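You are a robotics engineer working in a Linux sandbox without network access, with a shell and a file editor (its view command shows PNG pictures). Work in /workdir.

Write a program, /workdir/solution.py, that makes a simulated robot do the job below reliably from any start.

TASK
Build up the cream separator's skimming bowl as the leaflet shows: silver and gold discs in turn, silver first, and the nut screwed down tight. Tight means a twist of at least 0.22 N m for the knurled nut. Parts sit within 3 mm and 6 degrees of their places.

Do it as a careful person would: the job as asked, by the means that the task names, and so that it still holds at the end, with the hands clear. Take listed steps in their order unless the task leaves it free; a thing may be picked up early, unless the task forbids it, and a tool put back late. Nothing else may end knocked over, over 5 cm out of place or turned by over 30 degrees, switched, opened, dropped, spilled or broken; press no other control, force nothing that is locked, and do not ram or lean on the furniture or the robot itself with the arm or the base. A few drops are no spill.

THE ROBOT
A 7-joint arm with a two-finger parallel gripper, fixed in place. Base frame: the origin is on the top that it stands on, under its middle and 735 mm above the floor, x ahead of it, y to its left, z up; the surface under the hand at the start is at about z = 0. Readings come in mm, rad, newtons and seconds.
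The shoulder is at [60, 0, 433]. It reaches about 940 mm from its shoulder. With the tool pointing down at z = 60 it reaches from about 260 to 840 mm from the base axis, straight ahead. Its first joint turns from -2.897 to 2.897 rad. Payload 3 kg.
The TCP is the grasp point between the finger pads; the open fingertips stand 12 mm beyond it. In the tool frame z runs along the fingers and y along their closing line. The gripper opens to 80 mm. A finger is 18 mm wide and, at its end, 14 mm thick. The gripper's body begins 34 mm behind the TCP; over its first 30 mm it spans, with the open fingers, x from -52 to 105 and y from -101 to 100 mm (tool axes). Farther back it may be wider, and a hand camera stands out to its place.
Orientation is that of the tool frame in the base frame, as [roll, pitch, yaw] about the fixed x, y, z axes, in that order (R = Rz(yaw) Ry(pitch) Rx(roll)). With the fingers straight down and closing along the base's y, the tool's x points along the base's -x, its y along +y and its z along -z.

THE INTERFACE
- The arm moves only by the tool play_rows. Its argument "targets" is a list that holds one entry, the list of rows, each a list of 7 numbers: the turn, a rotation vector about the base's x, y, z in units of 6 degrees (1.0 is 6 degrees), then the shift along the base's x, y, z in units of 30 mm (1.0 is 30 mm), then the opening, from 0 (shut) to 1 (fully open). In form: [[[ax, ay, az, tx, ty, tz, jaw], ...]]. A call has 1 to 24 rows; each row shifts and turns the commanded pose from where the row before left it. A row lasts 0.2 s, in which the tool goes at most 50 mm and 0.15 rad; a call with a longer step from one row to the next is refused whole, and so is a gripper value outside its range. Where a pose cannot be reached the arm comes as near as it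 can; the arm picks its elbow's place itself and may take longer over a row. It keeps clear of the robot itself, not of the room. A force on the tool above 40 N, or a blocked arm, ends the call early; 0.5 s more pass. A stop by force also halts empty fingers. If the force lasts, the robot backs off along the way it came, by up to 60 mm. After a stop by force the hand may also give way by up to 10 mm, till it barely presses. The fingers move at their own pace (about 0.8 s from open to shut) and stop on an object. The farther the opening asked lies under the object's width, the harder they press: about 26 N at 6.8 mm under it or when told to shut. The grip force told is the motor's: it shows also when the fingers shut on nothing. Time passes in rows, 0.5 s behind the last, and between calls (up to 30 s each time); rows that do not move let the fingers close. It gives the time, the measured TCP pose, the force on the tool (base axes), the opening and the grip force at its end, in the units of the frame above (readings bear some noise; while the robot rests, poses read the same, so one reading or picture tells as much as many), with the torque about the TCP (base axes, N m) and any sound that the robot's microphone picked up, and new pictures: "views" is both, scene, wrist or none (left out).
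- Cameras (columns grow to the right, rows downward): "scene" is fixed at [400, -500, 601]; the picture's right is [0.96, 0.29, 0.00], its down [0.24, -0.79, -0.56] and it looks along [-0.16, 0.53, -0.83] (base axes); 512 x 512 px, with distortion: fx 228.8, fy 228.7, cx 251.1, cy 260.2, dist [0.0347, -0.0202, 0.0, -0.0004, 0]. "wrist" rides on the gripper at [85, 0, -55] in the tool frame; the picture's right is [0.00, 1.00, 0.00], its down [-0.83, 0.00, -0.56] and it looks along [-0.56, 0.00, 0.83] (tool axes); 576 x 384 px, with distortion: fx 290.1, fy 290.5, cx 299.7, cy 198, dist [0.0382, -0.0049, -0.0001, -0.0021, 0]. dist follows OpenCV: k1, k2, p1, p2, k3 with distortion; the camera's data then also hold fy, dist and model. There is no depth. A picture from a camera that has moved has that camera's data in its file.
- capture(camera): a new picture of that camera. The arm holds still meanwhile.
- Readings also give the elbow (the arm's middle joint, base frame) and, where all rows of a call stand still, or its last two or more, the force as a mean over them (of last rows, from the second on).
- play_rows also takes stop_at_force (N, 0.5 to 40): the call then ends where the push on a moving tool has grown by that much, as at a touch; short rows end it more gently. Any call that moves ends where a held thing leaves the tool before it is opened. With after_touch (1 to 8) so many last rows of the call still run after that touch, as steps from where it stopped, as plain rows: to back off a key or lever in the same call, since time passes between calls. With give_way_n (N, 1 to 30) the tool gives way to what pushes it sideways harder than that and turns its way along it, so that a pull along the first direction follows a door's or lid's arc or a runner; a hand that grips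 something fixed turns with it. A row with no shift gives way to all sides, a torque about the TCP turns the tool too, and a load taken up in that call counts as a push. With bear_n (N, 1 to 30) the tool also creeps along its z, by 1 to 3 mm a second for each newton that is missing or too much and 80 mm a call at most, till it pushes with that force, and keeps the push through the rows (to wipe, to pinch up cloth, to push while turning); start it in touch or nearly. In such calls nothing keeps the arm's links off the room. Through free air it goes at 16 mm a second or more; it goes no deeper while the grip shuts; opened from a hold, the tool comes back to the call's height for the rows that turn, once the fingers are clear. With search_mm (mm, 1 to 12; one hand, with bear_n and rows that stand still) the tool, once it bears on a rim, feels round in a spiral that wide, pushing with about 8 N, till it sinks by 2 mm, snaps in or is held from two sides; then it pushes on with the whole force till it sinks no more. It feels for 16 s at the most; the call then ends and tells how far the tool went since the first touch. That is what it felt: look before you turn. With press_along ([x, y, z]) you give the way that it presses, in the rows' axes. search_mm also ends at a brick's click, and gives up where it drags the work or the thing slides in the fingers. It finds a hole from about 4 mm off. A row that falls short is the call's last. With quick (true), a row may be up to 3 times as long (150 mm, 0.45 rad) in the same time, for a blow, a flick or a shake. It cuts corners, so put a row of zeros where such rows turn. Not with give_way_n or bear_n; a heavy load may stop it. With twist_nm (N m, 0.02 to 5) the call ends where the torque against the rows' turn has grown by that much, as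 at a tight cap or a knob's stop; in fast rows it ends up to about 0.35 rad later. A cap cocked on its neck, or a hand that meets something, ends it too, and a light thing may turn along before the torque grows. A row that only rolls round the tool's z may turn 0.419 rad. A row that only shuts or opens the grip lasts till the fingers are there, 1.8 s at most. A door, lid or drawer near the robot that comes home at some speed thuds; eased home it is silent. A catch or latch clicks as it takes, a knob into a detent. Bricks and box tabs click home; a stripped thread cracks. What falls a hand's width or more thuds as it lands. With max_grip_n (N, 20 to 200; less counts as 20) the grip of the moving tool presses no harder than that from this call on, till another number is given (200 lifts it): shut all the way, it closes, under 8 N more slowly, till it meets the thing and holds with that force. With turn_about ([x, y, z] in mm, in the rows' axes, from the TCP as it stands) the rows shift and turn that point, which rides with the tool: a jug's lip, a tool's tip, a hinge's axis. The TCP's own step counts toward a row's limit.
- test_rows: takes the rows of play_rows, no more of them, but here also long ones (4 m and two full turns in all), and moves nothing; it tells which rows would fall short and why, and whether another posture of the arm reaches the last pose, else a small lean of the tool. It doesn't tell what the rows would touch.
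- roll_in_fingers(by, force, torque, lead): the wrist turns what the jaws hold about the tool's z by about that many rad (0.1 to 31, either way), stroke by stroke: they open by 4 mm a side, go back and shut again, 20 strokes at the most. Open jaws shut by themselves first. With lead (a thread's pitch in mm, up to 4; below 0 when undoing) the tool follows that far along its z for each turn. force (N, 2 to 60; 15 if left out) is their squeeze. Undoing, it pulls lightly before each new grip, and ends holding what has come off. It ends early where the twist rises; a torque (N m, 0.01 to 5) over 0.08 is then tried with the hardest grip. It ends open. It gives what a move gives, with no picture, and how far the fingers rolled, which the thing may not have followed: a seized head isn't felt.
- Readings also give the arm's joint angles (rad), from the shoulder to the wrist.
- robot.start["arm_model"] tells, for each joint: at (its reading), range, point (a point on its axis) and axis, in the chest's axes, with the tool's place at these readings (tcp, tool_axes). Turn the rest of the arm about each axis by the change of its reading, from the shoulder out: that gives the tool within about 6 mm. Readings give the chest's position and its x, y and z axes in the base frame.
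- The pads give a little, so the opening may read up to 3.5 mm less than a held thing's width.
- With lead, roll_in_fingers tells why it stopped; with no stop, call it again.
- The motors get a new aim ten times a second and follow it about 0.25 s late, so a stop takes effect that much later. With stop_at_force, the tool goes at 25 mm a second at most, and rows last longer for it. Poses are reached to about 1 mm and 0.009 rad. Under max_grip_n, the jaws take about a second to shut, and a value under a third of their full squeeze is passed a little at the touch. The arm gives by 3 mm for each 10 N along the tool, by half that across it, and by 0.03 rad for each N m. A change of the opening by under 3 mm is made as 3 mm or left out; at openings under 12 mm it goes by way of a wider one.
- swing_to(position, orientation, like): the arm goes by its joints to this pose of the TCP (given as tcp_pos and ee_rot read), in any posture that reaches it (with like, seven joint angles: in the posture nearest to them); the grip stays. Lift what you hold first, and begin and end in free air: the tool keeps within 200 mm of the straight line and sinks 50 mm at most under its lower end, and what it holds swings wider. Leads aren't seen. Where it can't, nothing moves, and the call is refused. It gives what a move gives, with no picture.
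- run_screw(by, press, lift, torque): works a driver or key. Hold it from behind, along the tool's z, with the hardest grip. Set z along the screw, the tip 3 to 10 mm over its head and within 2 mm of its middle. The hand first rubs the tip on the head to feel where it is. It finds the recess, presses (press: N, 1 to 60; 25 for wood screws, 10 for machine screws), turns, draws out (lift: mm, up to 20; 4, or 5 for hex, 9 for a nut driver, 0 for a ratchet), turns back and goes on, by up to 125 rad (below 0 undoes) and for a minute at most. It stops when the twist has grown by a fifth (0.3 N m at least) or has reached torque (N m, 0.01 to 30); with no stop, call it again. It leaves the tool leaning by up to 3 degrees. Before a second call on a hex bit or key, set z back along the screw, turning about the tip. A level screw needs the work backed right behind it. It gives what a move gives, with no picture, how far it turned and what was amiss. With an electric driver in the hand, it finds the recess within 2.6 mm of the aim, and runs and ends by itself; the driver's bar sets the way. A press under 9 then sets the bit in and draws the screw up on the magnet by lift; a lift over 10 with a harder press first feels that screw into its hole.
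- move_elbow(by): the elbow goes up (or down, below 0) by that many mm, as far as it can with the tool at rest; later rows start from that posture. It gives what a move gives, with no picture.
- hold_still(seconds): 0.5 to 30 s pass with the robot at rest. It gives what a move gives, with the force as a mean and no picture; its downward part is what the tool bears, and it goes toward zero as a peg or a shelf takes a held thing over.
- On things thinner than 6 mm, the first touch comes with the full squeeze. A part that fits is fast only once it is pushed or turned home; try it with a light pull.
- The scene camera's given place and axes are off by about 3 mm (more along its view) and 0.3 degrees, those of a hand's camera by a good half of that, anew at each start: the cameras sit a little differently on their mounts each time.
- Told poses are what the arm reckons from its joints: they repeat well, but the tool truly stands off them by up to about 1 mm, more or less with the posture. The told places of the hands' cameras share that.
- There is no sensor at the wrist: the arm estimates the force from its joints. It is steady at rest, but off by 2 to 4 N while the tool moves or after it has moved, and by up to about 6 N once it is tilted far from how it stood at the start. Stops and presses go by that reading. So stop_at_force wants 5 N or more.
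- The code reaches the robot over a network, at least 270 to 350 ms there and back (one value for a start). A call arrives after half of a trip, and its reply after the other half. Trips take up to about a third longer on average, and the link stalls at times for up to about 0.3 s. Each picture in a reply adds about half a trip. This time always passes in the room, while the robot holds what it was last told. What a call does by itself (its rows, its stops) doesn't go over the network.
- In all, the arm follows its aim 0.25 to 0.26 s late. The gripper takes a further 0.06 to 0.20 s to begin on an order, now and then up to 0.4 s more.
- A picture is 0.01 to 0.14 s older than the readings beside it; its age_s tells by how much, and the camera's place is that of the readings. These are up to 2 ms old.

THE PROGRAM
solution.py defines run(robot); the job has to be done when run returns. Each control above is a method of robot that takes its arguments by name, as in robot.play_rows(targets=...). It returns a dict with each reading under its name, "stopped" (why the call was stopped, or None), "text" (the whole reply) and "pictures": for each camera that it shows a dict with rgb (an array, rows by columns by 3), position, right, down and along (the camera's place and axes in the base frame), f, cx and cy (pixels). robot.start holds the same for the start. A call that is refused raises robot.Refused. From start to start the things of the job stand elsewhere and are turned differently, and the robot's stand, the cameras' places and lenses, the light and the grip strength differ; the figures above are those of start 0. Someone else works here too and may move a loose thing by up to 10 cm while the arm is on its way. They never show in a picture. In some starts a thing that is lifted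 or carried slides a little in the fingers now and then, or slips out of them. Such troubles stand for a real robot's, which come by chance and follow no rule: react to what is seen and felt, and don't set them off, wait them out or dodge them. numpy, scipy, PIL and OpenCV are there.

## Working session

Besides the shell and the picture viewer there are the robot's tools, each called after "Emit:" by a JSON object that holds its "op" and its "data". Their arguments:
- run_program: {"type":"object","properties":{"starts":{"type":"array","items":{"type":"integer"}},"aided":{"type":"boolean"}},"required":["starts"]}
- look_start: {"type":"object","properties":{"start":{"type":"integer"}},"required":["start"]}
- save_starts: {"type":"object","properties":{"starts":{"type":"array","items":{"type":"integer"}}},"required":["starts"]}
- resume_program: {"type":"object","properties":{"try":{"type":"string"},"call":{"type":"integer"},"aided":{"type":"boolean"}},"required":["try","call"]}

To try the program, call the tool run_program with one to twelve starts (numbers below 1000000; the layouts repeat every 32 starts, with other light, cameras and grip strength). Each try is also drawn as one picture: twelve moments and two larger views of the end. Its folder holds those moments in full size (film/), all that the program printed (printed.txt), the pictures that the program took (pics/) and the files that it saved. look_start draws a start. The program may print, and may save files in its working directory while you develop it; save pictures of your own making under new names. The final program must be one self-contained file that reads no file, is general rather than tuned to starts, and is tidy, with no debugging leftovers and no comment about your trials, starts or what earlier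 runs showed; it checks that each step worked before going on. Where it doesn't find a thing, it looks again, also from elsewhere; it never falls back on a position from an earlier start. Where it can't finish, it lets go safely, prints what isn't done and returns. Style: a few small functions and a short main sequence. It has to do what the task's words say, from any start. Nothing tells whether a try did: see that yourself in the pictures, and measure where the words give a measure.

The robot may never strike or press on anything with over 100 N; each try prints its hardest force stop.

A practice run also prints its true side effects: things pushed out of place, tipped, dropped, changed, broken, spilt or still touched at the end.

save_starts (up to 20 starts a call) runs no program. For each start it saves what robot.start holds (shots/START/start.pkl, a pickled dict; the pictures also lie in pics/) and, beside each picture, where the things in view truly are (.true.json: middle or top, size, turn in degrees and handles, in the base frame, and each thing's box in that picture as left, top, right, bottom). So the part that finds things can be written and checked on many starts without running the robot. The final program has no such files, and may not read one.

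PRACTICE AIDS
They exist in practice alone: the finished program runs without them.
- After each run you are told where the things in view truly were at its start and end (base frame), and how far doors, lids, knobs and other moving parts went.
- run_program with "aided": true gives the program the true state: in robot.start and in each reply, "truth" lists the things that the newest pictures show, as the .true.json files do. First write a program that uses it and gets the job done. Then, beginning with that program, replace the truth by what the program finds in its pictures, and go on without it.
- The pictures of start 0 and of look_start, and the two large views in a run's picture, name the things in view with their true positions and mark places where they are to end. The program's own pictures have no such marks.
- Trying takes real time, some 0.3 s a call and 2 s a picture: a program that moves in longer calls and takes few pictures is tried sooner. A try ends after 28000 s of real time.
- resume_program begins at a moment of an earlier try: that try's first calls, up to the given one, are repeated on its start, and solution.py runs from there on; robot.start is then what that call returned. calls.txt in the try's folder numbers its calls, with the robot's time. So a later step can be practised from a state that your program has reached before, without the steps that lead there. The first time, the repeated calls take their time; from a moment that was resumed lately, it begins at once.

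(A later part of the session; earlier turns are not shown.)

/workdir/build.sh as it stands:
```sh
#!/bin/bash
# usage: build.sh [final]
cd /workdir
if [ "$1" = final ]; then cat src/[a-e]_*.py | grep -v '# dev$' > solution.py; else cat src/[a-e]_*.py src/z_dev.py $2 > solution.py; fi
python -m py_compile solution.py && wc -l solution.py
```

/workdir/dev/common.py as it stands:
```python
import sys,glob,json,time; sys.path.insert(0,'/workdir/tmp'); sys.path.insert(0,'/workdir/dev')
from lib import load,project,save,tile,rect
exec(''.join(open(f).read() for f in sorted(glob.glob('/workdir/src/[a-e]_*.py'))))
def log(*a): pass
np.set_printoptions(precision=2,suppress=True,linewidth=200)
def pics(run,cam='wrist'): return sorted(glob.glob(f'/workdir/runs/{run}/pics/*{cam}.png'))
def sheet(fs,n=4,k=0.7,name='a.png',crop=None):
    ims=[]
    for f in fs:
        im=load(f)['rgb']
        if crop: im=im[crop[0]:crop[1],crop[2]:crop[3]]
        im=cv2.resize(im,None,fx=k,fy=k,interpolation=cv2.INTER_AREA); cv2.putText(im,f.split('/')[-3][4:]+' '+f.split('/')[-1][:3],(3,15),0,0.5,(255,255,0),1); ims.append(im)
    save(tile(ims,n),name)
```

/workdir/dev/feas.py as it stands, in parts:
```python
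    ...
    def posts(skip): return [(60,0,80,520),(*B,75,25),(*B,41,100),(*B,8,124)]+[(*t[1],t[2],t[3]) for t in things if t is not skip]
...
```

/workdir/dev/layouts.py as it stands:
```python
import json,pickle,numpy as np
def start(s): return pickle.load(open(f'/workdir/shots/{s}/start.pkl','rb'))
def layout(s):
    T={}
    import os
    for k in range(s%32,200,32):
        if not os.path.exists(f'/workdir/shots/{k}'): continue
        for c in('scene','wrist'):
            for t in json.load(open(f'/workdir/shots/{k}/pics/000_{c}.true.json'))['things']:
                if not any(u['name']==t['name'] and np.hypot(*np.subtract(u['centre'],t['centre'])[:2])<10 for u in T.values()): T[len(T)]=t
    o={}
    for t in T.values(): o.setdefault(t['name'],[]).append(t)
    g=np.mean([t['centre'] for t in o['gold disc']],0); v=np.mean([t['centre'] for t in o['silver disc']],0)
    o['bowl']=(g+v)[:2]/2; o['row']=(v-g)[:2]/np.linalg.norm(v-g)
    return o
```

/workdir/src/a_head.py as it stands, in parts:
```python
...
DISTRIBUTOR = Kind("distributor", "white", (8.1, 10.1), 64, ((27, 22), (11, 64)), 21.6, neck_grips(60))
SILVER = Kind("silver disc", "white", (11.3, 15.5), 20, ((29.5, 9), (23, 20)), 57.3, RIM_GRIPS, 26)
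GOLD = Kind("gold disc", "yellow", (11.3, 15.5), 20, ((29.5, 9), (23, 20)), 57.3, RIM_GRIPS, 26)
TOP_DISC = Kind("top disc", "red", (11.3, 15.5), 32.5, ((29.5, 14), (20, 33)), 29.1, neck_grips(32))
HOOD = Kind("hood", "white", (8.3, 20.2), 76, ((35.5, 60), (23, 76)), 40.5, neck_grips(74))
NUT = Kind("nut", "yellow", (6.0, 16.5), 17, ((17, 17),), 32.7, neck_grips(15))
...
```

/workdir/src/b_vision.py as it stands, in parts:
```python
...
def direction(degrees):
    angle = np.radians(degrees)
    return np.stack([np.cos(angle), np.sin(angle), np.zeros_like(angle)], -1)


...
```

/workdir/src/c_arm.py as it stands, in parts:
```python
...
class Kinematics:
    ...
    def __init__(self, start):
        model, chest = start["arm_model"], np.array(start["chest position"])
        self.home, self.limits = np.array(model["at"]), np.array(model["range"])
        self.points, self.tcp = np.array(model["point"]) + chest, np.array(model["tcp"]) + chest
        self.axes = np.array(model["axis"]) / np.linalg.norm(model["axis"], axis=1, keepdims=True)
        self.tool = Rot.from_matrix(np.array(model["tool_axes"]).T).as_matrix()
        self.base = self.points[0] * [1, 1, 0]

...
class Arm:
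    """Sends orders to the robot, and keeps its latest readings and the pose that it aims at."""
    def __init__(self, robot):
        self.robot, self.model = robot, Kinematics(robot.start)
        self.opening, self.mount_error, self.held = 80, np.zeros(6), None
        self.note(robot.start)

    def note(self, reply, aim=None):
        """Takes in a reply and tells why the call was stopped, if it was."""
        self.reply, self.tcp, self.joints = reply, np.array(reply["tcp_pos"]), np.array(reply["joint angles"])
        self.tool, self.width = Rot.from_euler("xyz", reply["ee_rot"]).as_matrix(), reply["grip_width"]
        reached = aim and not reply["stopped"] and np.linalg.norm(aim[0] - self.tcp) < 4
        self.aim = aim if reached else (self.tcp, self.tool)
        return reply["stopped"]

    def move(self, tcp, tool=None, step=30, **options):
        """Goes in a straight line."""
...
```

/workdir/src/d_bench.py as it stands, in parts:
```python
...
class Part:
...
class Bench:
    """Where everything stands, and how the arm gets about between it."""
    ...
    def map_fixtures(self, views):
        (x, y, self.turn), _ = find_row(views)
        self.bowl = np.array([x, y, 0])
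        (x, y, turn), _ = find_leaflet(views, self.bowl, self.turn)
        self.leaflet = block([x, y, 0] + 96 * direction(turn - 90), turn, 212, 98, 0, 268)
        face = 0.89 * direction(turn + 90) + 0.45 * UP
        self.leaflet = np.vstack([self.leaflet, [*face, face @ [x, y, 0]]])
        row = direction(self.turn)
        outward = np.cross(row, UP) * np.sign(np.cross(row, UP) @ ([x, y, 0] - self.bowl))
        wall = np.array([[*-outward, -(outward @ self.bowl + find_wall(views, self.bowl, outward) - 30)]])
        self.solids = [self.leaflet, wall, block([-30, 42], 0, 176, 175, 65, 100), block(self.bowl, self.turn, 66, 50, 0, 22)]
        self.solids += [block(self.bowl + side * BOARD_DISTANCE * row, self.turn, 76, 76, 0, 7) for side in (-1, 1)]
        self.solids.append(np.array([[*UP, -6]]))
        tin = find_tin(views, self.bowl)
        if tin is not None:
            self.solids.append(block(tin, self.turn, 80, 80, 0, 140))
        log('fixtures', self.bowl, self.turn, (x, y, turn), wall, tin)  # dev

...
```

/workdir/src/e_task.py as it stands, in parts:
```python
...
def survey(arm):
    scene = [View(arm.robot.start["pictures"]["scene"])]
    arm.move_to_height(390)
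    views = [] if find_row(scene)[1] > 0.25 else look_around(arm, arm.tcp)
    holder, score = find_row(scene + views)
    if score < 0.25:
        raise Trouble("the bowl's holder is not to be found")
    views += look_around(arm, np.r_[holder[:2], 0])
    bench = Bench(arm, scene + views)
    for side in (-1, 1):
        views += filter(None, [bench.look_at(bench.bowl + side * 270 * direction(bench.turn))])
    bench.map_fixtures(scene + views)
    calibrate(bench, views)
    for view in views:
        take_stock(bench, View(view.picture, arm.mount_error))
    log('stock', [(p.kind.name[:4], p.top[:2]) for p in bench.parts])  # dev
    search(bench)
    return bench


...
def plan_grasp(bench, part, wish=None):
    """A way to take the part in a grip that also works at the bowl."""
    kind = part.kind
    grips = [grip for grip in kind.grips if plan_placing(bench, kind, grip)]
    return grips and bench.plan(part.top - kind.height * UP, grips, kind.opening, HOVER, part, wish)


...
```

Emit:
{"op": "run_program", "data": {"starts": [8,0,12,1], "aided": true}}

```text
start 8: the program crashed; ended at 7 s after 3 calls; force stops 0; side effects: none; picture: runs/015_start8/film.png
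truly, at the start (base frame, mm): milk distributor middle [142.0, 499.0, 32.0], turned 52.0 degrees; silver disc middle [285.0, 675.0, 36.0], turned -90.0 degrees; silver disc middle [375.0, 675.0, 36.0], turned -90.0 degrees; silver disc middle [285.0, 585.0, 36.0], turned -90.0 degrees; silver disc middle [375.0, 585.0, 36.0], turned -90.0 degrees; gold disc middle [285.0, 175.0, 36.0], turned -90.0 degrees; gold disc middle [375.0, 175.0, 36.0], turned -90.0 degrees; gold disc middle [285.0, 85.0, 36.0], turned -90.0 degrees; gold disc middle [375.0, 85.0, 36.0], turned -90.0 degrees; top disc middle [90.0, 336.0, 16.0], turned -174.0 degrees; bowl hood middle [218.0, 313.0, 38.0], turned -2.0 degrees; knurled nut middle [208.0, 398.0, 9.0], turned 51.0 degrees; bowl bottom middle [330.0, 380.0, 66.0], turned -90.0 degrees; skimming bowl leaflet middle [552.0, 273.0, 133.0], turned -88.0 degrees
truly, at the end (base frame, mm): milk distributor middle [142.0, 499.0, 32.0], turned 52.0 degrees; silver disc middle [285.0, 675.0, 36.0], turned -90.0 degrees; silver disc middle [375.0, 675.0, 36.0], turned -90.0 degrees; silver disc middle [285.0, 585.0, 36.0], turned -90.0 degrees; silver disc middle [375.0, 585.0, 36.0], turned -90.0 degrees; gold disc middle [285.0, 175.0, 36.0], turned -90.0 degrees; gold disc middle [375.0, 175.0, 36.0], turned -90.0 degrees; gold disc middle [285.0, 85.0, 36.0], turned -90.0 degrees; gold disc middle [375.0, 85.0, 36.0], turned -90.0 degrees; top disc middle [90.0, 336.0, 16.0], turned -174.0 degrees; bowl hood middle [218.0, 313.0, 38.0], turned -2.0 degrees; knurled nut middle [208.0, 398.0, 9.0], turned 51.0 degrees; bowl bottom middle [330.0, 380.0, 66.0], turned -90.0 degrees; skimming bowl leaflet middle [552.0, 273.0,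 133.0], turned -88.0 degrees
Traceback (most recent call last):
  File "solution.py", line 710, in run
    bench = survey(arm)
  File "solution.py", line 578, in survey
    views += look_around(arm, np.r_[holder[:2], 0])
             ~~~~~~~~~~~^^^^^^^^^^^^^^^^^^^^^^^^^^^
  File "solution.py", line 513, in look_around
    views.append(arm.look())
                 ~~~~~~~~^^
  File "solution.py", line 340, in look
    self.note(self.robot.capture(camera=camera), self.aim)
    ~~~~~~~~~^^^^^^^^^^^^^^^^^^^^^^^^^^^^^^^^^^^^^^^^^^^^^
  File "solution.py", line 305, in note
    self.reply, self.tcp, self.joints = reply, np.array(reply["tcp_pos"]), np.array(reply["joint angles"])
                                                        ~~~~~^^^^^^^^^^^
KeyError: 'tcp_pos'

start 0: the program crashed; ended at 5 s after 3 calls; force stops 0; side effects: none; picture: runs/015_start0/film.png
truly, at the start (base frame, mm): milk distributor middle [319.0, -349.0, 32.0], turned -85.0 degrees; silver disc middle [675.0, -185.0, 36.0], turned 180.0 degrees; silver disc middle [675.0, -275.0, 36.0], turned 180.0 degrees; silver disc middle [585.0, -185.0, 36.0], turned 180.0 degrees; silver disc middle [585.0, -275.0, 36.0], turned 180.0 degrees; gold disc middle [175.0, -185.0, 36.0], turned 180.0 degrees; gold disc middle [175.0, -275.0, 36.0], turned 180.0 degrees; gold disc middle [85.0, -185.0, 36.0], turned 180.0 degrees; gold disc middle [85.0, -275.0, 36.0], turned 180.0 degrees; top disc middle [278.0, -84.0, 16.0], turned -169.0 degrees; bowl hood middle [387.0, -88.0, 38.0], turned -73.0 degrees; knurled nut middle [458.0, -330.0, 9.0], turned 55.0 degrees; bowl bottom middle [380.0, -230.0, 66.0], turned 180.0 degrees
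truly, at the end (base frame, mm): milk distributor middle [319.0, -349.0, 32.0], turned -85.0 degrees; silver disc middle [675.0, -185.0, 36.0], turned 180.0 degrees; silver disc middle [675.0, -275.0, 36.0], turned 180.0 degrees; silver disc middle [585.0, -185.0, 36.0], turned 180.0 degrees; silver disc middle [585.0, -275.0, 36.0], turned 180.0 degrees; gold disc middle [175.0, -185.0, 36.0], turned 180.0 degrees; gold disc middle [175.0, -275.0, 36.0], turned 180.0 degrees; gold disc middle [85.0, -185.0, 36.0], turned 180.0 degrees; gold disc middle [85.0, -275.0, 36.0], turned 180.0 degrees; top disc middle [278.0, -84.0, 16.0], turned -169.0 degrees; bowl hood middle [387.0, -88.0, 38.0], turned -73.0 degrees; knurled nut middle [458.0, -330.0, 9.0], turned 55.0 degrees; bowl bottom middle [380.0, -230.0, 66.0], turned 180.0 degrees; skimming bowl leaflet middle [378.0, -521.0, 133.0], turned 177.0 degrees
Traceback (most recent call last):
  File "solution.py", line 710, in run
    bench = survey(arm)
  File "solution.py", line 578, in survey
    views += look_around(arm, np.r_[holder[:2], 0])
             ~~~~~~~~~~~^^^^^^^^^^^^^^^^^^^^^^^^^^^
  File "solution.py", line 513, in look_around
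    views.append(arm.look())
                 ~~~~~~~~^^
  File "solution.py", line 340, in look
    self.note(self.robot.capture(camera=camera), self.aim)
    ~~~~~~~~~^^^^^^^^^^^^^^^^^^^^^^^^^^^^^^^^^^^^^^^^^^^^^
  File "solution.py", line 305, in note
    self.reply, self.tcp, self.joints = reply, np.array(reply["tcp_pos"]), np.array(reply["joint angles"])
                                                        ~~~~~^^^^^^^^^^^
KeyError: 'tcp_pos'

start 12: the program crashed; ended at 7 s after 3 calls; force stops 0; side effects: none; picture: runs/015_start12/film.png
truly, at the start (base frame, mm): milk distributor middle [104.0, 467.0, 32.0], turned -138.0 degrees; silver disc middle [285.0, 725.0, 36.0], turned -90.0 degrees; silver disc middle [375.0, 725.0, 36.0], turned -90.0 degrees; silver disc middle [285.0, 635.0, 36.0], turned -90.0 degrees; silver disc middle [375.0, 635.0, 36.0], turned -90.0 degrees; gold disc middle [285.0, 225.0, 36.0], turned -90.0 degrees; gold disc middle [375.0, 225.0, 36.0], turned -90.0 degrees; gold disc middle [285.0, 135.0, 36.0], turned -90.0 degrees; gold disc middle [375.0, 135.0, 36.0], turned -90.0 degrees; top disc middle [458.0, 362.0, 16.0], turned 87.0 degrees; bowl hood middle [177.0, 609.0, 38.0], turned -92.0 degrees; knurled nut middle [223.0, 321.0, 9.0], turned -48.0 degrees
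truly, at the end (base frame, mm): milk distributor middle [104.0, 467.0, 32.0], turned -138.0 degrees; silver disc middle [285.0, 725.0, 36.0], turned -90.0 degrees; silver disc middle [375.0, 725.0, 36.0], turned -90.0 degrees; silver disc middle [285.0, 635.0, 36.0], turned -90.0 degrees; silver disc middle [375.0, 635.0, 36.0], turned -90.0 degrees; gold disc middle [285.0, 225.0, 36.0], turned -90.0 degrees; gold disc middle [375.0, 225.0, 36.0], turned -90.0 degrees; gold disc middle [285.0, 135.0, 36.0], turned -90.0 degrees; gold disc middle [375.0, 135.0, 36.0], turned -90.0 degrees; top disc middle [458.0, 362.0, 16.0], turned 87.0 degrees; bowl hood middle [177.0, 609.0, 38.0], turned -92.0 degrees; knurled nut middle [223.0, 321.0, 9.0], turned -48.0 degrees; bowl bottom middle [330.0, 430.0, 66.0], turned -90.0 degrees; skimming bowl leaflet middle [631.0, 363.0, 133.0], turned -90.0 degrees
Traceback (most recent call last):
  File "solution.py", line 710, in run
    bench = survey(arm)
  File "solution.py", line 578, in survey
    views += look_around(arm, np.r_[holder[:2], 0])
             ~~~~~~~~~~~^^^^^^^^^^^^^^^^^^^^^^^^^^^
  File "solution.py", line 513, in look_around
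    views.append(arm.look())
                 ~~~~~~~~^^
  File "solution.py", line 340, in look
    self.note(self.robot.capture(camera=camera), self.aim)
    ~~~~~~~~~^^^^^^^^^^^^^^^^^^^^^^^^^^^^^^^^^^^^^^^^^^^^^
  File "solution.py", line 305, in note
    self.reply, self.tcp, self.joints = reply, np.array(reply["tcp_pos"]), np.array(reply["joint angles"])
                                                        ~~~~~^^^^^^^^^^^
KeyError: 'tcp_pos'

start 1: the program crashed; ended at 7 s after 3 calls; force stops 0; side effects: none; picture: runs/015_start1/film.png
truly, at the start (base frame, mm): milk distributor middle [387.0, 472.0, 32.0], turned -28.0 degrees; silver disc middle [235.0, 775.0, 36.0], turned -90.0 degrees; silver disc middle [325.0, 775.0, 36.0], turned -90.0 degrees; silver disc middle [235.0, 685.0, 36.0], turned -90.0 degrees; silver disc middle [325.0, 685.0, 36.0], turned -90.0 degrees; gold disc middle [235.0, 275.0, 36.0], turned -90.0 degrees; gold disc middle [325.0, 275.0, 36.0], turned -90.0 degrees; gold disc middle [235.0, 185.0, 36.0], turned -90.0 degrees; gold disc middle [325.0, 185.0, 36.0], turned -90.0 degrees; top disc middle [138.0, 401.0, 16.0], turned -13.0 degrees; bowl hood middle [392.0, 584.0, 38.0], turned -171.0 degrees; knurled nut middle [187.0, 113.0, 9.0], turned -36.0 degrees; bowl bottom middle [280.0, 480.0, 66.0], turned -90.0 degrees; skimming bowl leaflet middle [563.0, 599.0, 133.0], turned -85.0 degrees
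truly, at the end (base frame, mm): milk distributor middle [387.0, 472.0, 32.0], turned -28.0 degrees; silver disc middle [235.0, 775.0, 36.0], turned -90.0 degrees; silver disc middle [325.0, 775.0, 36.0], turned -90.0 degrees; silver disc middle [235.0, 685.0, 36.0], turned -90.0 degrees; silver disc middle [325.0, 685.0, 36.0], turned -90.0 degrees; gold disc middle [235.0, 275.0, 36.0], turned -90.0 degrees; gold disc middle [325.0, 275.0, 36.0], turned -90.0 degrees; gold disc middle [235.0, 185.0, 36.0], turned -90.0 degrees; gold disc middle [325.0, 185.0, 36.0], turned -90.0 degrees; top disc middle [138.0, 401.0, 16.0], turned -13.0 degrees; bowl hood middle [392.0, 584.0, 38.0], turned -171.0 degrees; knurled nut middle [187.0, 113.0, 9.0], turned -36.0 degrees; bowl bottom middle [280.0, 480.0, 66.0], turned -90.0 degrees; skimming bowl leaflet middle [563.0, 599.0, 133.0], turned -85.0 degrees
Traceback (most recent call last):
  File "solution.py", line 710, in run
    bench = survey(arm)
  File "solution.py", line 578, in survey
    views += look_around(arm, np.r_[holder[:2], 0])
             ~~~~~~~~~~~^^^^^^^^^^^^^^^^^^^^^^^^^^^
  File "solution.py", line 513, in look_around
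    views.append(arm.look())
                 ~~~~~~~~^^
  File "solution.py", line 340, in look
    self.note(self.robot.capture(camera=camera), self.aim)
    ~~~~~~~~~^^^^^^^^^^^^^^^^^^^^^^^^^^^^^^^^^^^^^^^^^^^^^
  File "solution.py", line 305, in note
    self.reply, self.tcp, self.joints = reply, np.array(reply["tcp_pos"]), np.array(reply["joint angles"])
                                                        ~~~~~^^^^^^^^^^^
KeyError: 'tcp_pos'
```

```bash
cd /workdir && python - <<'E'
p='src/c_arm.py'; s=open(p).read()
s=s.replace("self.note(self.robot.capture(camera=camera), self.aim)","self.move(self.aim[0], views=camera)")
open(p,'w').write(s)
E
./build.sh
```

```text
744 solution.py
```

Emit:
{"op": "run_program", "data": {"starts": [8,0,12,1], "aided": true}}

```text
start 8: the program ran to its end; ended at 629 s after 244 calls; force stops 0; side effects: none; picture: runs/016_start8/film.png
truly, at the start (base frame, mm): milk distributor middle [142.0, 499.0, 32.0], turned 52.0 degrees; silver disc middle [285.0, 675.0, 36.0], turned -90.0 degrees; silver disc middle [375.0, 675.0, 36.0], turned -90.0 degrees; silver disc middle [285.0, 585.0, 36.0], turned -90.0 degrees; silver disc middle [375.0, 585.0, 36.0], turned -90.0 degrees; gold disc middle [285.0, 175.0, 36.0], turned -90.0 degrees; gold disc middle [375.0, 175.0, 36.0], turned -90.0 degrees; gold disc middle [285.0, 85.0, 36.0], turned -90.0 degrees; gold disc middle [375.0, 85.0, 36.0], turned -90.0 degrees; top disc middle [90.0, 336.0, 16.0], turned -174.0 degrees; bowl hood middle [218.0, 313.0, 38.0], turned -2.0 degrees; knurled nut middle [208.0, 398.0, 9.0], turned 51.0 degrees; bowl bottom middle [330.0, 380.0, 66.0], turned -90.0 degrees; skimming bowl leaflet middle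 [552.0, 273.0, 133.0], turned -88.0 degrees
truly, at the end (base frame, mm): bowl hood middle [330.0, 380.0, 70.0], turned -15.0 degrees; knurled nut middle [330.0, 380.0, 117.0], turned 26.0 degrees; bowl bottom middle [330.0, 380.0, 66.0], turned -91.0 degrees; skimming bowl leaflet middle [552.0, 273.0, 133.0], turned -88.0 degrees
end t 628.8

start 0: the program ran to its end; ended at 465 s after 251 calls; force stops 0; side effects: porch sep nut is still touched; picture: runs/016_start0/film.png
truly, at the start (base frame, mm): milk distributor middle [319.0, -349.0, 32.0], turned -85.0 degrees; silver disc middle [675.0, -185.0, 36.0], turned 180.0 degrees; silver disc middle [675.0, -275.0, 36.0], turned 180.0 degrees; silver disc middle [585.0, -185.0, 36.0], turned 180.0 degrees; silver disc middle [585.0, -275.0, 36.0], turned 180.0 degrees; gold disc middle [175.0, -185.0, 36.0], turned 180.0 degrees; gold disc middle [175.0, -275.0, 36.0], turned 180.0 degrees; gold disc middle [85.0, -185.0, 36.0], turned 180.0 degrees; gold disc middle [85.0, -275.0, 36.0], turned 180.0 degrees; top disc middle [278.0, -84.0, 16.0], turned -169.0 degrees; bowl hood middle [387.0, -88.0, 38.0], turned -73.0 degrees; knurled nut middle [458.0, -330.0, 9.0], turned 55.0 degrees; bowl bottom middle [380.0, -230.0, 66.0], turned 180.0 degrees
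truly, at the end (base frame, mm): bowl hood middle [380.0, -230.0, 70.0], turned -95.0 degrees; knurled nut middle [380.0, -229.0, 132.0], turned 61.0 degrees; bowl bottom middle [380.0, -230.0, 66.0], turned 180.0 degrees; skimming bowl leaflet middle [378.0, -521.0, 133.0], turned 177.0 degrees
Not done: stuck
end t 465.1

start 12: the program ran to its end; ended at 115 s after 43 calls; force stops 0; side effects: porch sep bottom is still touched; picture: runs/016_start12/film.png
truly, at the start (base frame, mm): milk distributor middle [104.0, 467.0, 32.0], turned -138.0 degrees; silver disc middle [285.0, 725.0, 36.0], turned -90.0 degrees; silver disc middle [375.0, 725.0, 36.0], turned -90.0 degrees; silver disc middle [285.0, 635.0, 36.0], turned -90.0 degrees; silver disc middle [375.0, 635.0, 36.0], turned -90.0 degrees; gold disc middle [285.0, 225.0, 36.0], turned -90.0 degrees; gold disc middle [375.0, 225.0, 36.0], turned -90.0 degrees; gold disc middle [285.0, 135.0, 36.0], turned -90.0 degrees; gold disc middle [375.0, 135.0, 36.0], turned -90.0 degrees; top disc middle [458.0, 362.0, 16.0], turned 87.0 degrees; bowl hood middle [177.0, 609.0, 38.0], turned -92.0 degrees; knurled nut middle [223.0, 321.0, 9.0], turned -48.0 degrees
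truly, at the end (base frame, mm): milk distributor middle [95.0, 454.0, 32.0], turned -136.0 degrees; silver disc middle [285.0, 725.0, 36.0], turned -90.0 degrees; silver disc middle [375.0, 725.0, 36.0], turned -90.0 degrees; silver disc middle [285.0, 635.0, 36.0], turned -90.0 degrees; silver disc middle [375.0, 635.0, 36.0], turned -90.0 degrees; bowl hood middle [177.0, 609.0, 38.0], turned -92.0 degrees; knurled nut middle [223.0, 321.0, 9.0], turned -48.0 degrees; bowl bottom middle [330.0, 430.0, 66.0], turned -90.0 degrees; skimming bowl leaflet middle [631.0, 363.0, 133.0], turned -90.0 degrees
Not done: stuck
end t 114.9

start 1: the program ran to its end; ended at 289 s after 144 calls; force stops 0; side effects: none; picture: runs/016_start1/film.png
truly, at the start (base frame, mm): milk distributor middle [387.0, 472.0, 32.0], turned -28.0 degrees; silver disc middle [235.0, 775.0, 36.0], turned -90.0 degrees; silver disc middle [325.0, 775.0, 36.0], turned -90.0 degrees; silver disc middle [235.0, 685.0, 36.0], turned -90.0 degrees; silver disc middle [325.0, 685.0, 36.0], turned -90.0 degrees; gold disc middle [235.0, 275.0, 36.0], turned -90.0 degrees; gold disc middle [325.0, 275.0, 36.0], turned -90.0 degrees; gold disc middle [235.0, 185.0, 36.0], turned -90.0 degrees; gold disc middle [325.0, 185.0, 36.0], turned -90.0 degrees; top disc middle [138.0, 401.0, 16.0], turned -13.0 degrees; bowl hood middle [392.0, 584.0, 38.0], turned -171.0 degrees; knurled nut middle [187.0, 113.0, 9.0], turned -36.0 degrees; bowl bottom middle [280.0, 480.0, 66.0], turned -90.0 degrees; skimming bowl leaflet middle [563.0, 599.0, 133.0], turned -85.0 degrees
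truly, at the end (base frame, mm): milk distributor middle [280.0, 480.0, 64.0], turned -18.0 degrees; silver disc middle [325.0, 775.0, 36.0], turned -90.0 degrees; gold disc middle [235.0, 185.0, 36.0], turned -90.0 degrees; gold disc middle [280.0, 480.0, 65.0], turned -90.0 degrees; top disc middle [138.0, 401.0, 16.0], turned -13.0 degrees; bowl hood middle [392.0, 584.0, 38.0], turned -171.0 degrees; knurled nut middle [187.0, 113.0, 9.0], turned -36.0 degrees; bowl bottom middle [280.0, 480.0, 66.0], turned -90.0 degrees; skimming bowl leaflet middle [563.0, 599.0, 133.0], turned -85.0 degrees
Not done: the hand cannot get at the silver disc
end t 288.2
```

```bash
cd /workdir && f(){ grep -v " plan \| move \| swing \| route " runs/$1/log.txt | cut -c1-230; }; f 016_start12; grep " move " runs/016_start12/log.txt | tail -12 | cut -c1-200; echo; f 016_start0 | grep -v again | tail -16;  echo; f 016_start8 | grep -v again | tail -24
```

```text
17 fixtures [330.49 430.64 0.0] 88.58 (535.56 364.05 89.85) [[-1.0 0.02 -0.0 -754.7]] [690.49 -209.36 50.0]
27 fixtures [328.57 429.89 0.0] 88.92 (535.92 364.13 89.72) [[-1.0 0.02 -0.0 -755.38]] [698.57 -210.11 50.0]
52 calibrated 9 [329.7 429.46 1.01 -0.71 -0.13] [0.05 -0.08 -0.14] -0.65 rms 0.30
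52 stock ((silv [374.56 724.46]) (silv [374.48 634.57]) (silv [284.74 634.32]) (silv [284.58 724.51]) (gold [284.89 224.36]) (gold [284.93 134.33]) (hood [176.78 608.79]) (nut [222.74 321.03]) (top  [457.69 361.62]) (gold [374.78 
94 again distributor [103.75 466.62 64.0] [103.92 467.0 64.0] [1.0 0.9] [0.18 -0.14] True (milk distributor (104.00 467.00 32.00) 0 (0.00 64.00))
97 again distributor [103.92 467.0 64.0] [103.75 467.18 64.0] [1.0 1.0] [0.22 -0.22] True (milk distributor (104.00 467.00 32.00) 0 (0.00 64.00))
103 in hand closed [-0.61 0.24 -4.4] [-0.53 0.7 -4.4] [1.0 1.0] [0.22 -0.21] True truth ([-0.35 0.18 -4.3] 0)
109 in hand hover [-0.61 0.24 -4.4] [-2.39 0.93 -4.41] [0.17 0.12] [-0.17 0.03] True truth None
114 PUT distributor short by 44.71 side [0.29 -0.16] (-1.70 -2.40 2.50) stopped in row 14: the force on the tool changed by as much as was asked; the commanded pose now lies on the row's line, as far along as the tool got
94 move [103.75 466.62 155.0] at [103.8, 466.2, 155.2] F[-0.2, -0.8, 0.5] w44.0  
96 move [103.92 467.0 96.0] at [103.7, 467.6, 95.6] F[-2.0, -1.0, -0.3] w44.0  
97 move [103.92 467.0 96.0] at [104.0, 467.3, 95.9] F[-2.2, -0.4, -1.4] w44.0  
100 move [103.75 467.18 60.0] at [104.4, 467.1, 59.6] F[-2.9, -1.2, 0.5] w44.0  
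102 move [103.75 467.18 60.0] at [104.4, 467.0, 59.7] F[-2.9, -1.3, 0.7] w21.0  
103 move [103.75 467.18 60.0] at [104.4, 467.0, 59.7] F[-3.0, -1.3, 0.5] w21.0  
104 move [103.75 467.18 90.0] at [104.0, 466.8, 90.3] F[-0.2, -0.5, -1.3] w21.2  
105 move [103.75 467.18 155.0] at [104.0, 467.1, 95.6] F[0.6, -2.2, -1.8] w0.0 stopped in row 1: the held thing left the tool 
109 move [329.7 429.46 204.0] at [330.0, 429.6, 203.5] F[-1.3, 0.1, -1.5] w0.0  
110 move [331.71 427.86 193.5] at [331.7, 427.8, 193.7] F[-1.1, 0.3, -0.3] w0.0  
114 move [331.71 427.86 88.59] at [332.0, 427.7, 136.3] F[-1.7, -2.4, 2.5] w0.0 stopped in row 14: the force on the tool changed by as much as was asked 
115 move [332.0 427.7 136.3] at [332.0, 427.7, 136.3] F[-1.2, -1.2, -0.9] w0.0  

321 placed (silver disc (380.00 -230.00 68.00) 0 (58.00 79.00))
336 in hand closed [13.93 -0.33 -6.99] [14.0 0.66 -6.92] [0.56 1.0] [0.11 0.11] True truth ([14.57 -0.39 -6.21] 0)
344 in hand hover [13.93 -0.33 -6.99] [14.02 1.05 -6.9] [0.85 0.94] [0.36 0.1] True truth ([13.88 -0.07 -6.37] 0)
350 PUT gold disc short by 0.44 side [-0.02 -0.14] (0.30 0.60 -0.10) None
353 placed (gold disc (380.00 -230.00 72.00) 0 (62.00 83.00))
368 in hand closed [-0.76 -0.01 1.56] [-0.72 0.97 1.57] [0.73 0.71] [0.27 0.13] True truth ([-0.98 0.25 1.96] 0)
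376 in hand hover [-0.76 -0.01 1.56] [-1.71 0.87 1.3] [0.71 0.1] [0.19 -0.25] True truth ([-0.86 0.06 2.0] 0)
382 PUT top disc short by 0.10 side [0.09 -0.32] (1.30 -1.70 -0.20) stopped in row 15: the force on the tool changed by as much as was asked; the commanded pose now lies on the row's line, as far along as the tool got
385 placed (top disc (380.00 -230.00 82.00) 0 (66.00 99.00))
423 in hand closed [-0.44 0.3 -2.3] [-0.76 0.54 -2.3] [1.0 0.69] [0.17 -0.44] True truth ([0.42 -0.33 -2.2] 0)
432 in hand hover [-0.44 0.3 -2.3] [-0.35 0.78 -2.3] [1.0 0.4] [0.15 -0.4] True truth ([0.78 0.21 -2.0] 0)
438 PUT hood short by -0.00 side [0.48 -0.07] (0.40 1.40 -4.70) stopped in row 22: the force on the tool changed by as much as was asked; the commanded pose now lies on the row's line, as far along as the tool got
442 placed (bowl hood (380.00 -230.00 70.00) 0 (32.00 108.00))
455 in hand closed [-0.32 0.34 -1.8] [-1.34 0.85 -1.8] [0.98 0.67] [0.14 -0.22] True truth ([0.7 0.1 -2.4] 0)
461 in hand hover [-0.32 0.34 -1.8] [-1.31 0.7 -1.8] [0.92 0.42] [0.15 -0.37] True truth ([0.29 0.14 -1.7] 0)
464 PUT nut short by 4.40 side [0.23 0.16] (-2.40 -0.90 0.00) stopped in row 4: the force on the tool changed by as much as was asked; the commanded pose now lies on the row's line, as far along as the tool got

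324 PUT silver disc short by 0.81 side [-0.36 0.05] (-2.70 -1.60 2.50) None
328 placed (silver disc (330.00 380.00 68.00) 0 (58.00 79.00))
342 in hand closed [14.17 0.08 -7.2] [14.02 0.34 -7.34] [0.65 1.0] [0.16 0.14] True truth ([14.71 0.07 -6.53] 0)
349 in hand hover [14.17 0.08 -7.2] [14.28 0.28 -7.09] [0.83 0.77] [0.31 0.11] True truth ([14.42 0.27 -6.65] 0)
353 PUT gold disc short by -0.24 side [0.55 -0.15] (1.40 0.40 -0.90) None
357 placed (gold disc (330.00 380.00 72.00) 0 (62.00 83.00))
371 in hand closed [-0.24 0.07 -0.1] [-0.65 -0.28 -0.1] [0.9 0.33] [0.22 0.32] True truth ([-0.2 -0.1 -0.05] 0)
380 in hand hover [-0.24 0.07 -0.1] [-1.95 -0.45 -0.1] [0.92 0.12] [0.3 0.52] True truth ([0.58 -0.09 -0.75] 0)
385 PUT top disc short by -0.20 side [0.28 0.6] (0.80 -1.50 3.20) stopped in row 15: the force on the tool changed by as much as was asked; the commanded pose now lies on the row's line, as far along as the tool got
389 placed (top disc (328.00 379.00 82.00) 0 (66.00 99.00))
402 in hand closed [-0.47 -0.12 -2.5] [-0.46 -0.4 -2.5] [1.0 0.62] [0.07 -0.41] True truth ([-0.33 0.39 -2.2] 0)
410 in hand hover [-0.47 -0.12 -2.5] [-0.72 -0.62 -2.5] [1.0 0.52] [0.05 -0.47] True truth ([0.07 0.36 -2.7] 0)
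417 PUT hood short by 0.20 side [0.31 0.67] (0.80 -1.70 -1.70) stopped in row 22: the force on the tool changed by as much as was asked; the commanded pose now lies on the row's line, as far along as the tool got
421 placed (bowl hood (330.00 380.00 70.00) 0 (32.00 108.00))
434 in hand closed [-0.17 0.32 -2.3] [-0.48 -0.48 -2.3] [0.98 0.67] [0.1 -0.21] True truth ([0.83 -0.25 -2.8] 0)
442 in hand hover [-0.17 0.32 -2.3] [-0.79 -0.52 -2.3] [0.94 0.48] [0.17 -0.35] True truth ([0.4 -0.16 -1.8] 0)
445 PUT nut short by -0.50 side [0.44 0.39] (0.60 -0.70 2.20) stopped in row 4: the force on the tool changed by as much as was asked; the commanded pose now lies on the row's line, as far along as the tool got
449 placed (knurled nut (330.00 380.00 127.00) 0 (119.00 136.00))
519 roll at [330.1, 380.2, 128.8] F[-0.4, -0.9, 1.6] w51.6  ['fingers rolled: 17.628', 'strokes: 7'] (0.15 -0.08 0.17) [1.36 0.45 -0.32 2.45 0.53 0.28 2.09]
521 nut (bowl bottom (330.00 380.00 66.00) 0 (8.00 124.00))
585 roll at [329.6, 379.8, 124.0] F[1.4, -0.5, 1.5] w51.3  ['fingers rolled: 15.708', 'strokes: 6'] (0.11 0.17 -0.01) [1.39 0.47 -0.33 2.45 0.56 0.27 2.09]
586 nut (knurled nut (330.00 380.00 118.00) 0 (109.00 126.00))
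625 roll at [330.4, 380.0, 122.9] F[-1.4, 0.4, 1.0] w51.6 the twist at the wrist rose to the torque asked for ['fingers rolled: 4.904', 'strokes: 4'] (-0.06 -0.08 0.07) [0.92 0.44 0.02 2.47 -0.06 0.22 0.59]
626 nut (knurled nut (330.00 380.00 117.00) 0 (108.00 125.00))
```

View /workdir/runs/016_start12/film.png

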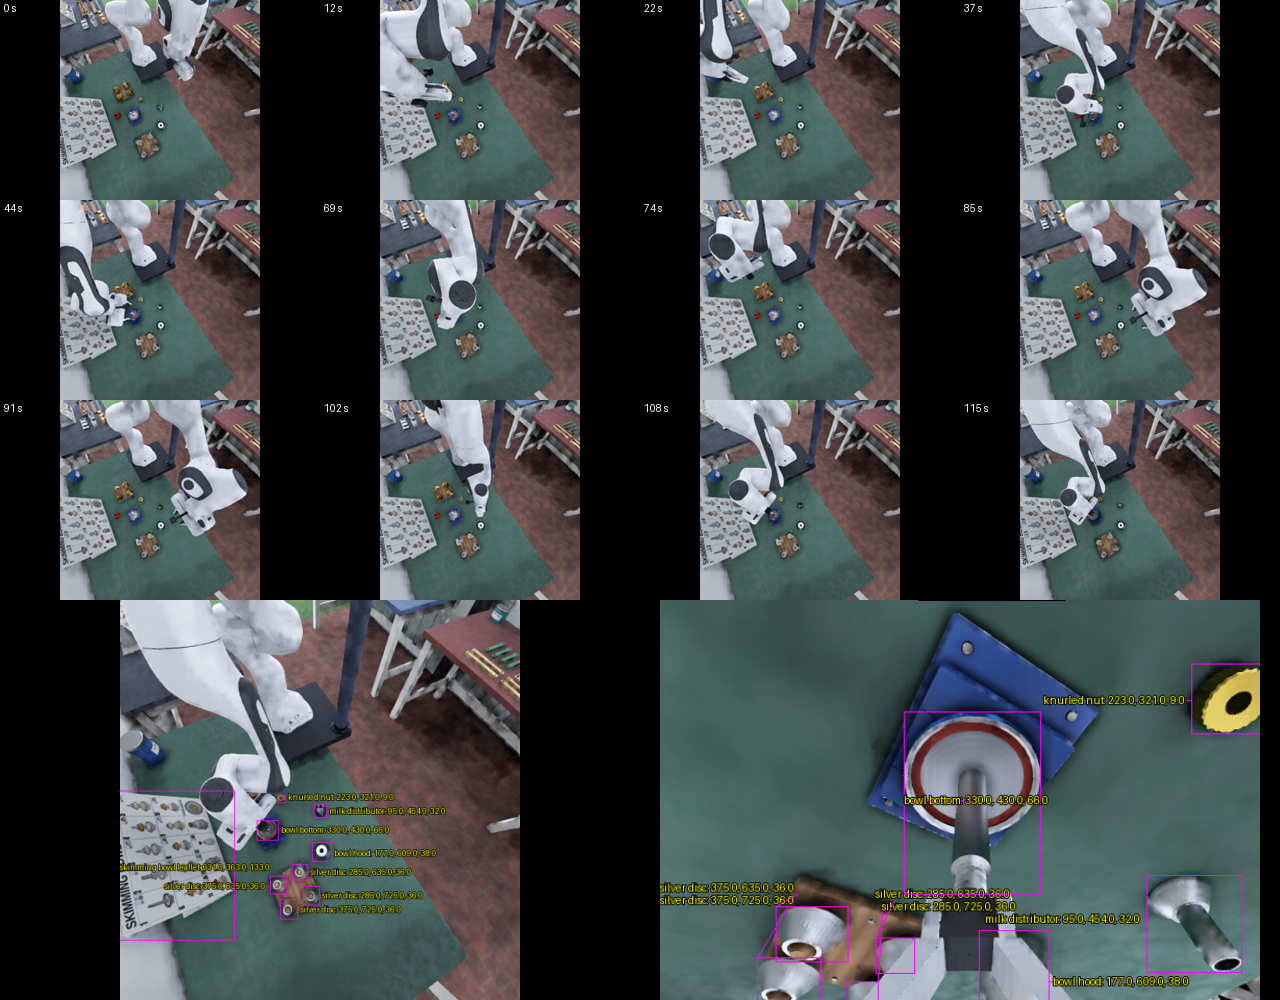

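```bash
cd /workdir && grep " plan " runs/016_start1/log.txt | tail -6 | cut -c1-200; cat > dev/t_feas.py <<'E'
exec(open('/workdir/dev/common.py').read())
from layouts import layout,start
KINDS={'milk distributor':DISTRIBUTOR,'silver disc':SILVER,'gold disc':GOLD,'top disc':TOP_DISC,'bowl hood':HOOD,'knurled nut':NUT}
class Rb: pass
def make(s):
    r=Rb(); r.start=start(s); arm=Arm(r); L=layout(s)
    b=Bench.__new__(Bench); mf=Bench.map_fixtures
    g=globals(); keep={k:g[k] for k in('find_row','find_leaflet','find_wall','find_tin')}
    turn=np.degrees(np.arctan2(*L['row'][::-1])); bowl=np.r_[L['bowl'],0]
    lf=L.get('skimming bowl leaflet')
    if lf: c=np.array(lf[0]['centre'],float); yaw=lf[0]['yaw']
    else: c=bowl+280*direction(turn-90); yaw=turn
    if direction(yaw-90.)@(c-bowl)<0: yaw+=180
    e=c-96*direction(yaw-90.)
    g['find_row']=lambda v:((*L['bowl'],turn),1); g['find_leaflet']=lambda *a:((e[0],e[1],float(yaw)),1); g['find_wall']=lambda *a:450; g['find_tin']=lambda *a:None
    Bench.__init__(b,arm,[]); g.update(keep)
    for n,k in KINDS.items():
        for t in L.get(n,[]): b.parts.append(Part(k,np.r_[t['centre'][:2],k.rests_at+k.height].astype(float)))
    return b
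if __name__=='__main__':
  for s in map(int,sys.argv[1:]) if sys.argv[1:] else range(32):
    b=make(s); out=[]
    if s==0: print(b.arm.model.limits)
    while b.todo:
        kind,seat=b.todo[0]
        c=[p for p in b.parts if p.kind is kind]
        plans=[(pl,p) for p in c if (pl:=plan_grasp(b,p))]
        if plans:
            pl,p=min(plans,key=lambda x:x[0].cost); b.parts.remove(p); out.append(str(kind.grips.index(pl.grip)))
            if kind.rests_at: b.posts.append((*p.top[:2],13,50))
        elif c:
            p=c[0]; out.append(f'[{kind.name[:4]} {p.top[:2]} r{np.linalg.norm(p.top[:2]-[60,0]):.0f}]'); b.parts.remove(p)
        else: out.append('?')
        b.filled=max(b.filled,seat+kind.body[0][1]); b.todo.pop(0)
    print(s,b.bowl[:2],''.join(out),flush=True)
E
time python dev/t_feas.py
```

```text
276 plan [279.57 480.91 61.75] (45 5 5) h 150.00 gap 31.39 spare 0.91 n 42
288 plan [279.57 480.91 65.6] (45 5 5) h 150.00 gap 35.24 spare 0.91 n 42
288 plan [279.57 480.91 65.6] (37.50 8 4) h 150.00 gap 34.01 spare 0.88 n 42
288 plan [279.57 480.91 65.6] (52.50 4 5) h 142.50 gap 35.57 spare 0.89 n 42
288 plan [279.57 480.91 65.6] (45 9 4) h 150.00 gap 34.24 spare 0.91 n 42
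288 plan [324.84 776.04 26.0] (45 5 5) h 0.00 gap -75.66 spare -1.00 n 0
[[-2.86  2.86]
 [-1.73  1.73]
 [-2.86  2.86]
 [ 0.1   3.04]
 [-2.86  2.86]
 [-0.58  3.12]
 [-3.65  2.08]]
0 [ 380. -230.] 000000000100
1 [280. 480.] 00000000000[nut [187. 113.] r170]
2 [330. 430.] 0000010[silv [375. 635.] r709]0000
3 [330. 230.] 000000000000
4 [280. 330.] 000000000100
5 [466.62   0.  ] 000000000104
6 [330. 480.] 000000000000
7 [330. 330.] 000000000000
8 [330. 380.] 000000000000
9 [502.   35.5] 300000000000
10 [230. 480.] 000000000000
11 [330. 480.] 000000000000
12 [330. 430.] 000000000000
13 [280. 380.] 100000000000
14 [230. 480.] 000000000000
15 [452.5  282.62] 0000000[silv [212. 106.] r185]0030
16 [280. 380.] 000000000000
17 [330. 480.] 000000000000
18 [280. 330.] 000000000000
19 [396.   424.12] 0000000[silv [636. 601.] r832]0000
20 [280. 430.] 000000000010
21 [330. 480.] 000000000000
22 [230. 430.] 000000000001
23 [280. 380.] 000000000000
24 [502.   106.12] 000000000000
25 [330. 480.] 000000000002
26 [537.38 282.88] 0000000[silv [778. 460.] r853]0004
27 [330. 130.] 100000000111
28 [330. 430.] 000000000000
29 [280. 430.] 000000000000
30 [537.38 141.5 ] 000000000001
31 [608.12 141.5 ] 0000000[silv [849. 318.] r851]0001
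real	4m17.331s
user	4m11.727s
sys	0m5.534s
```

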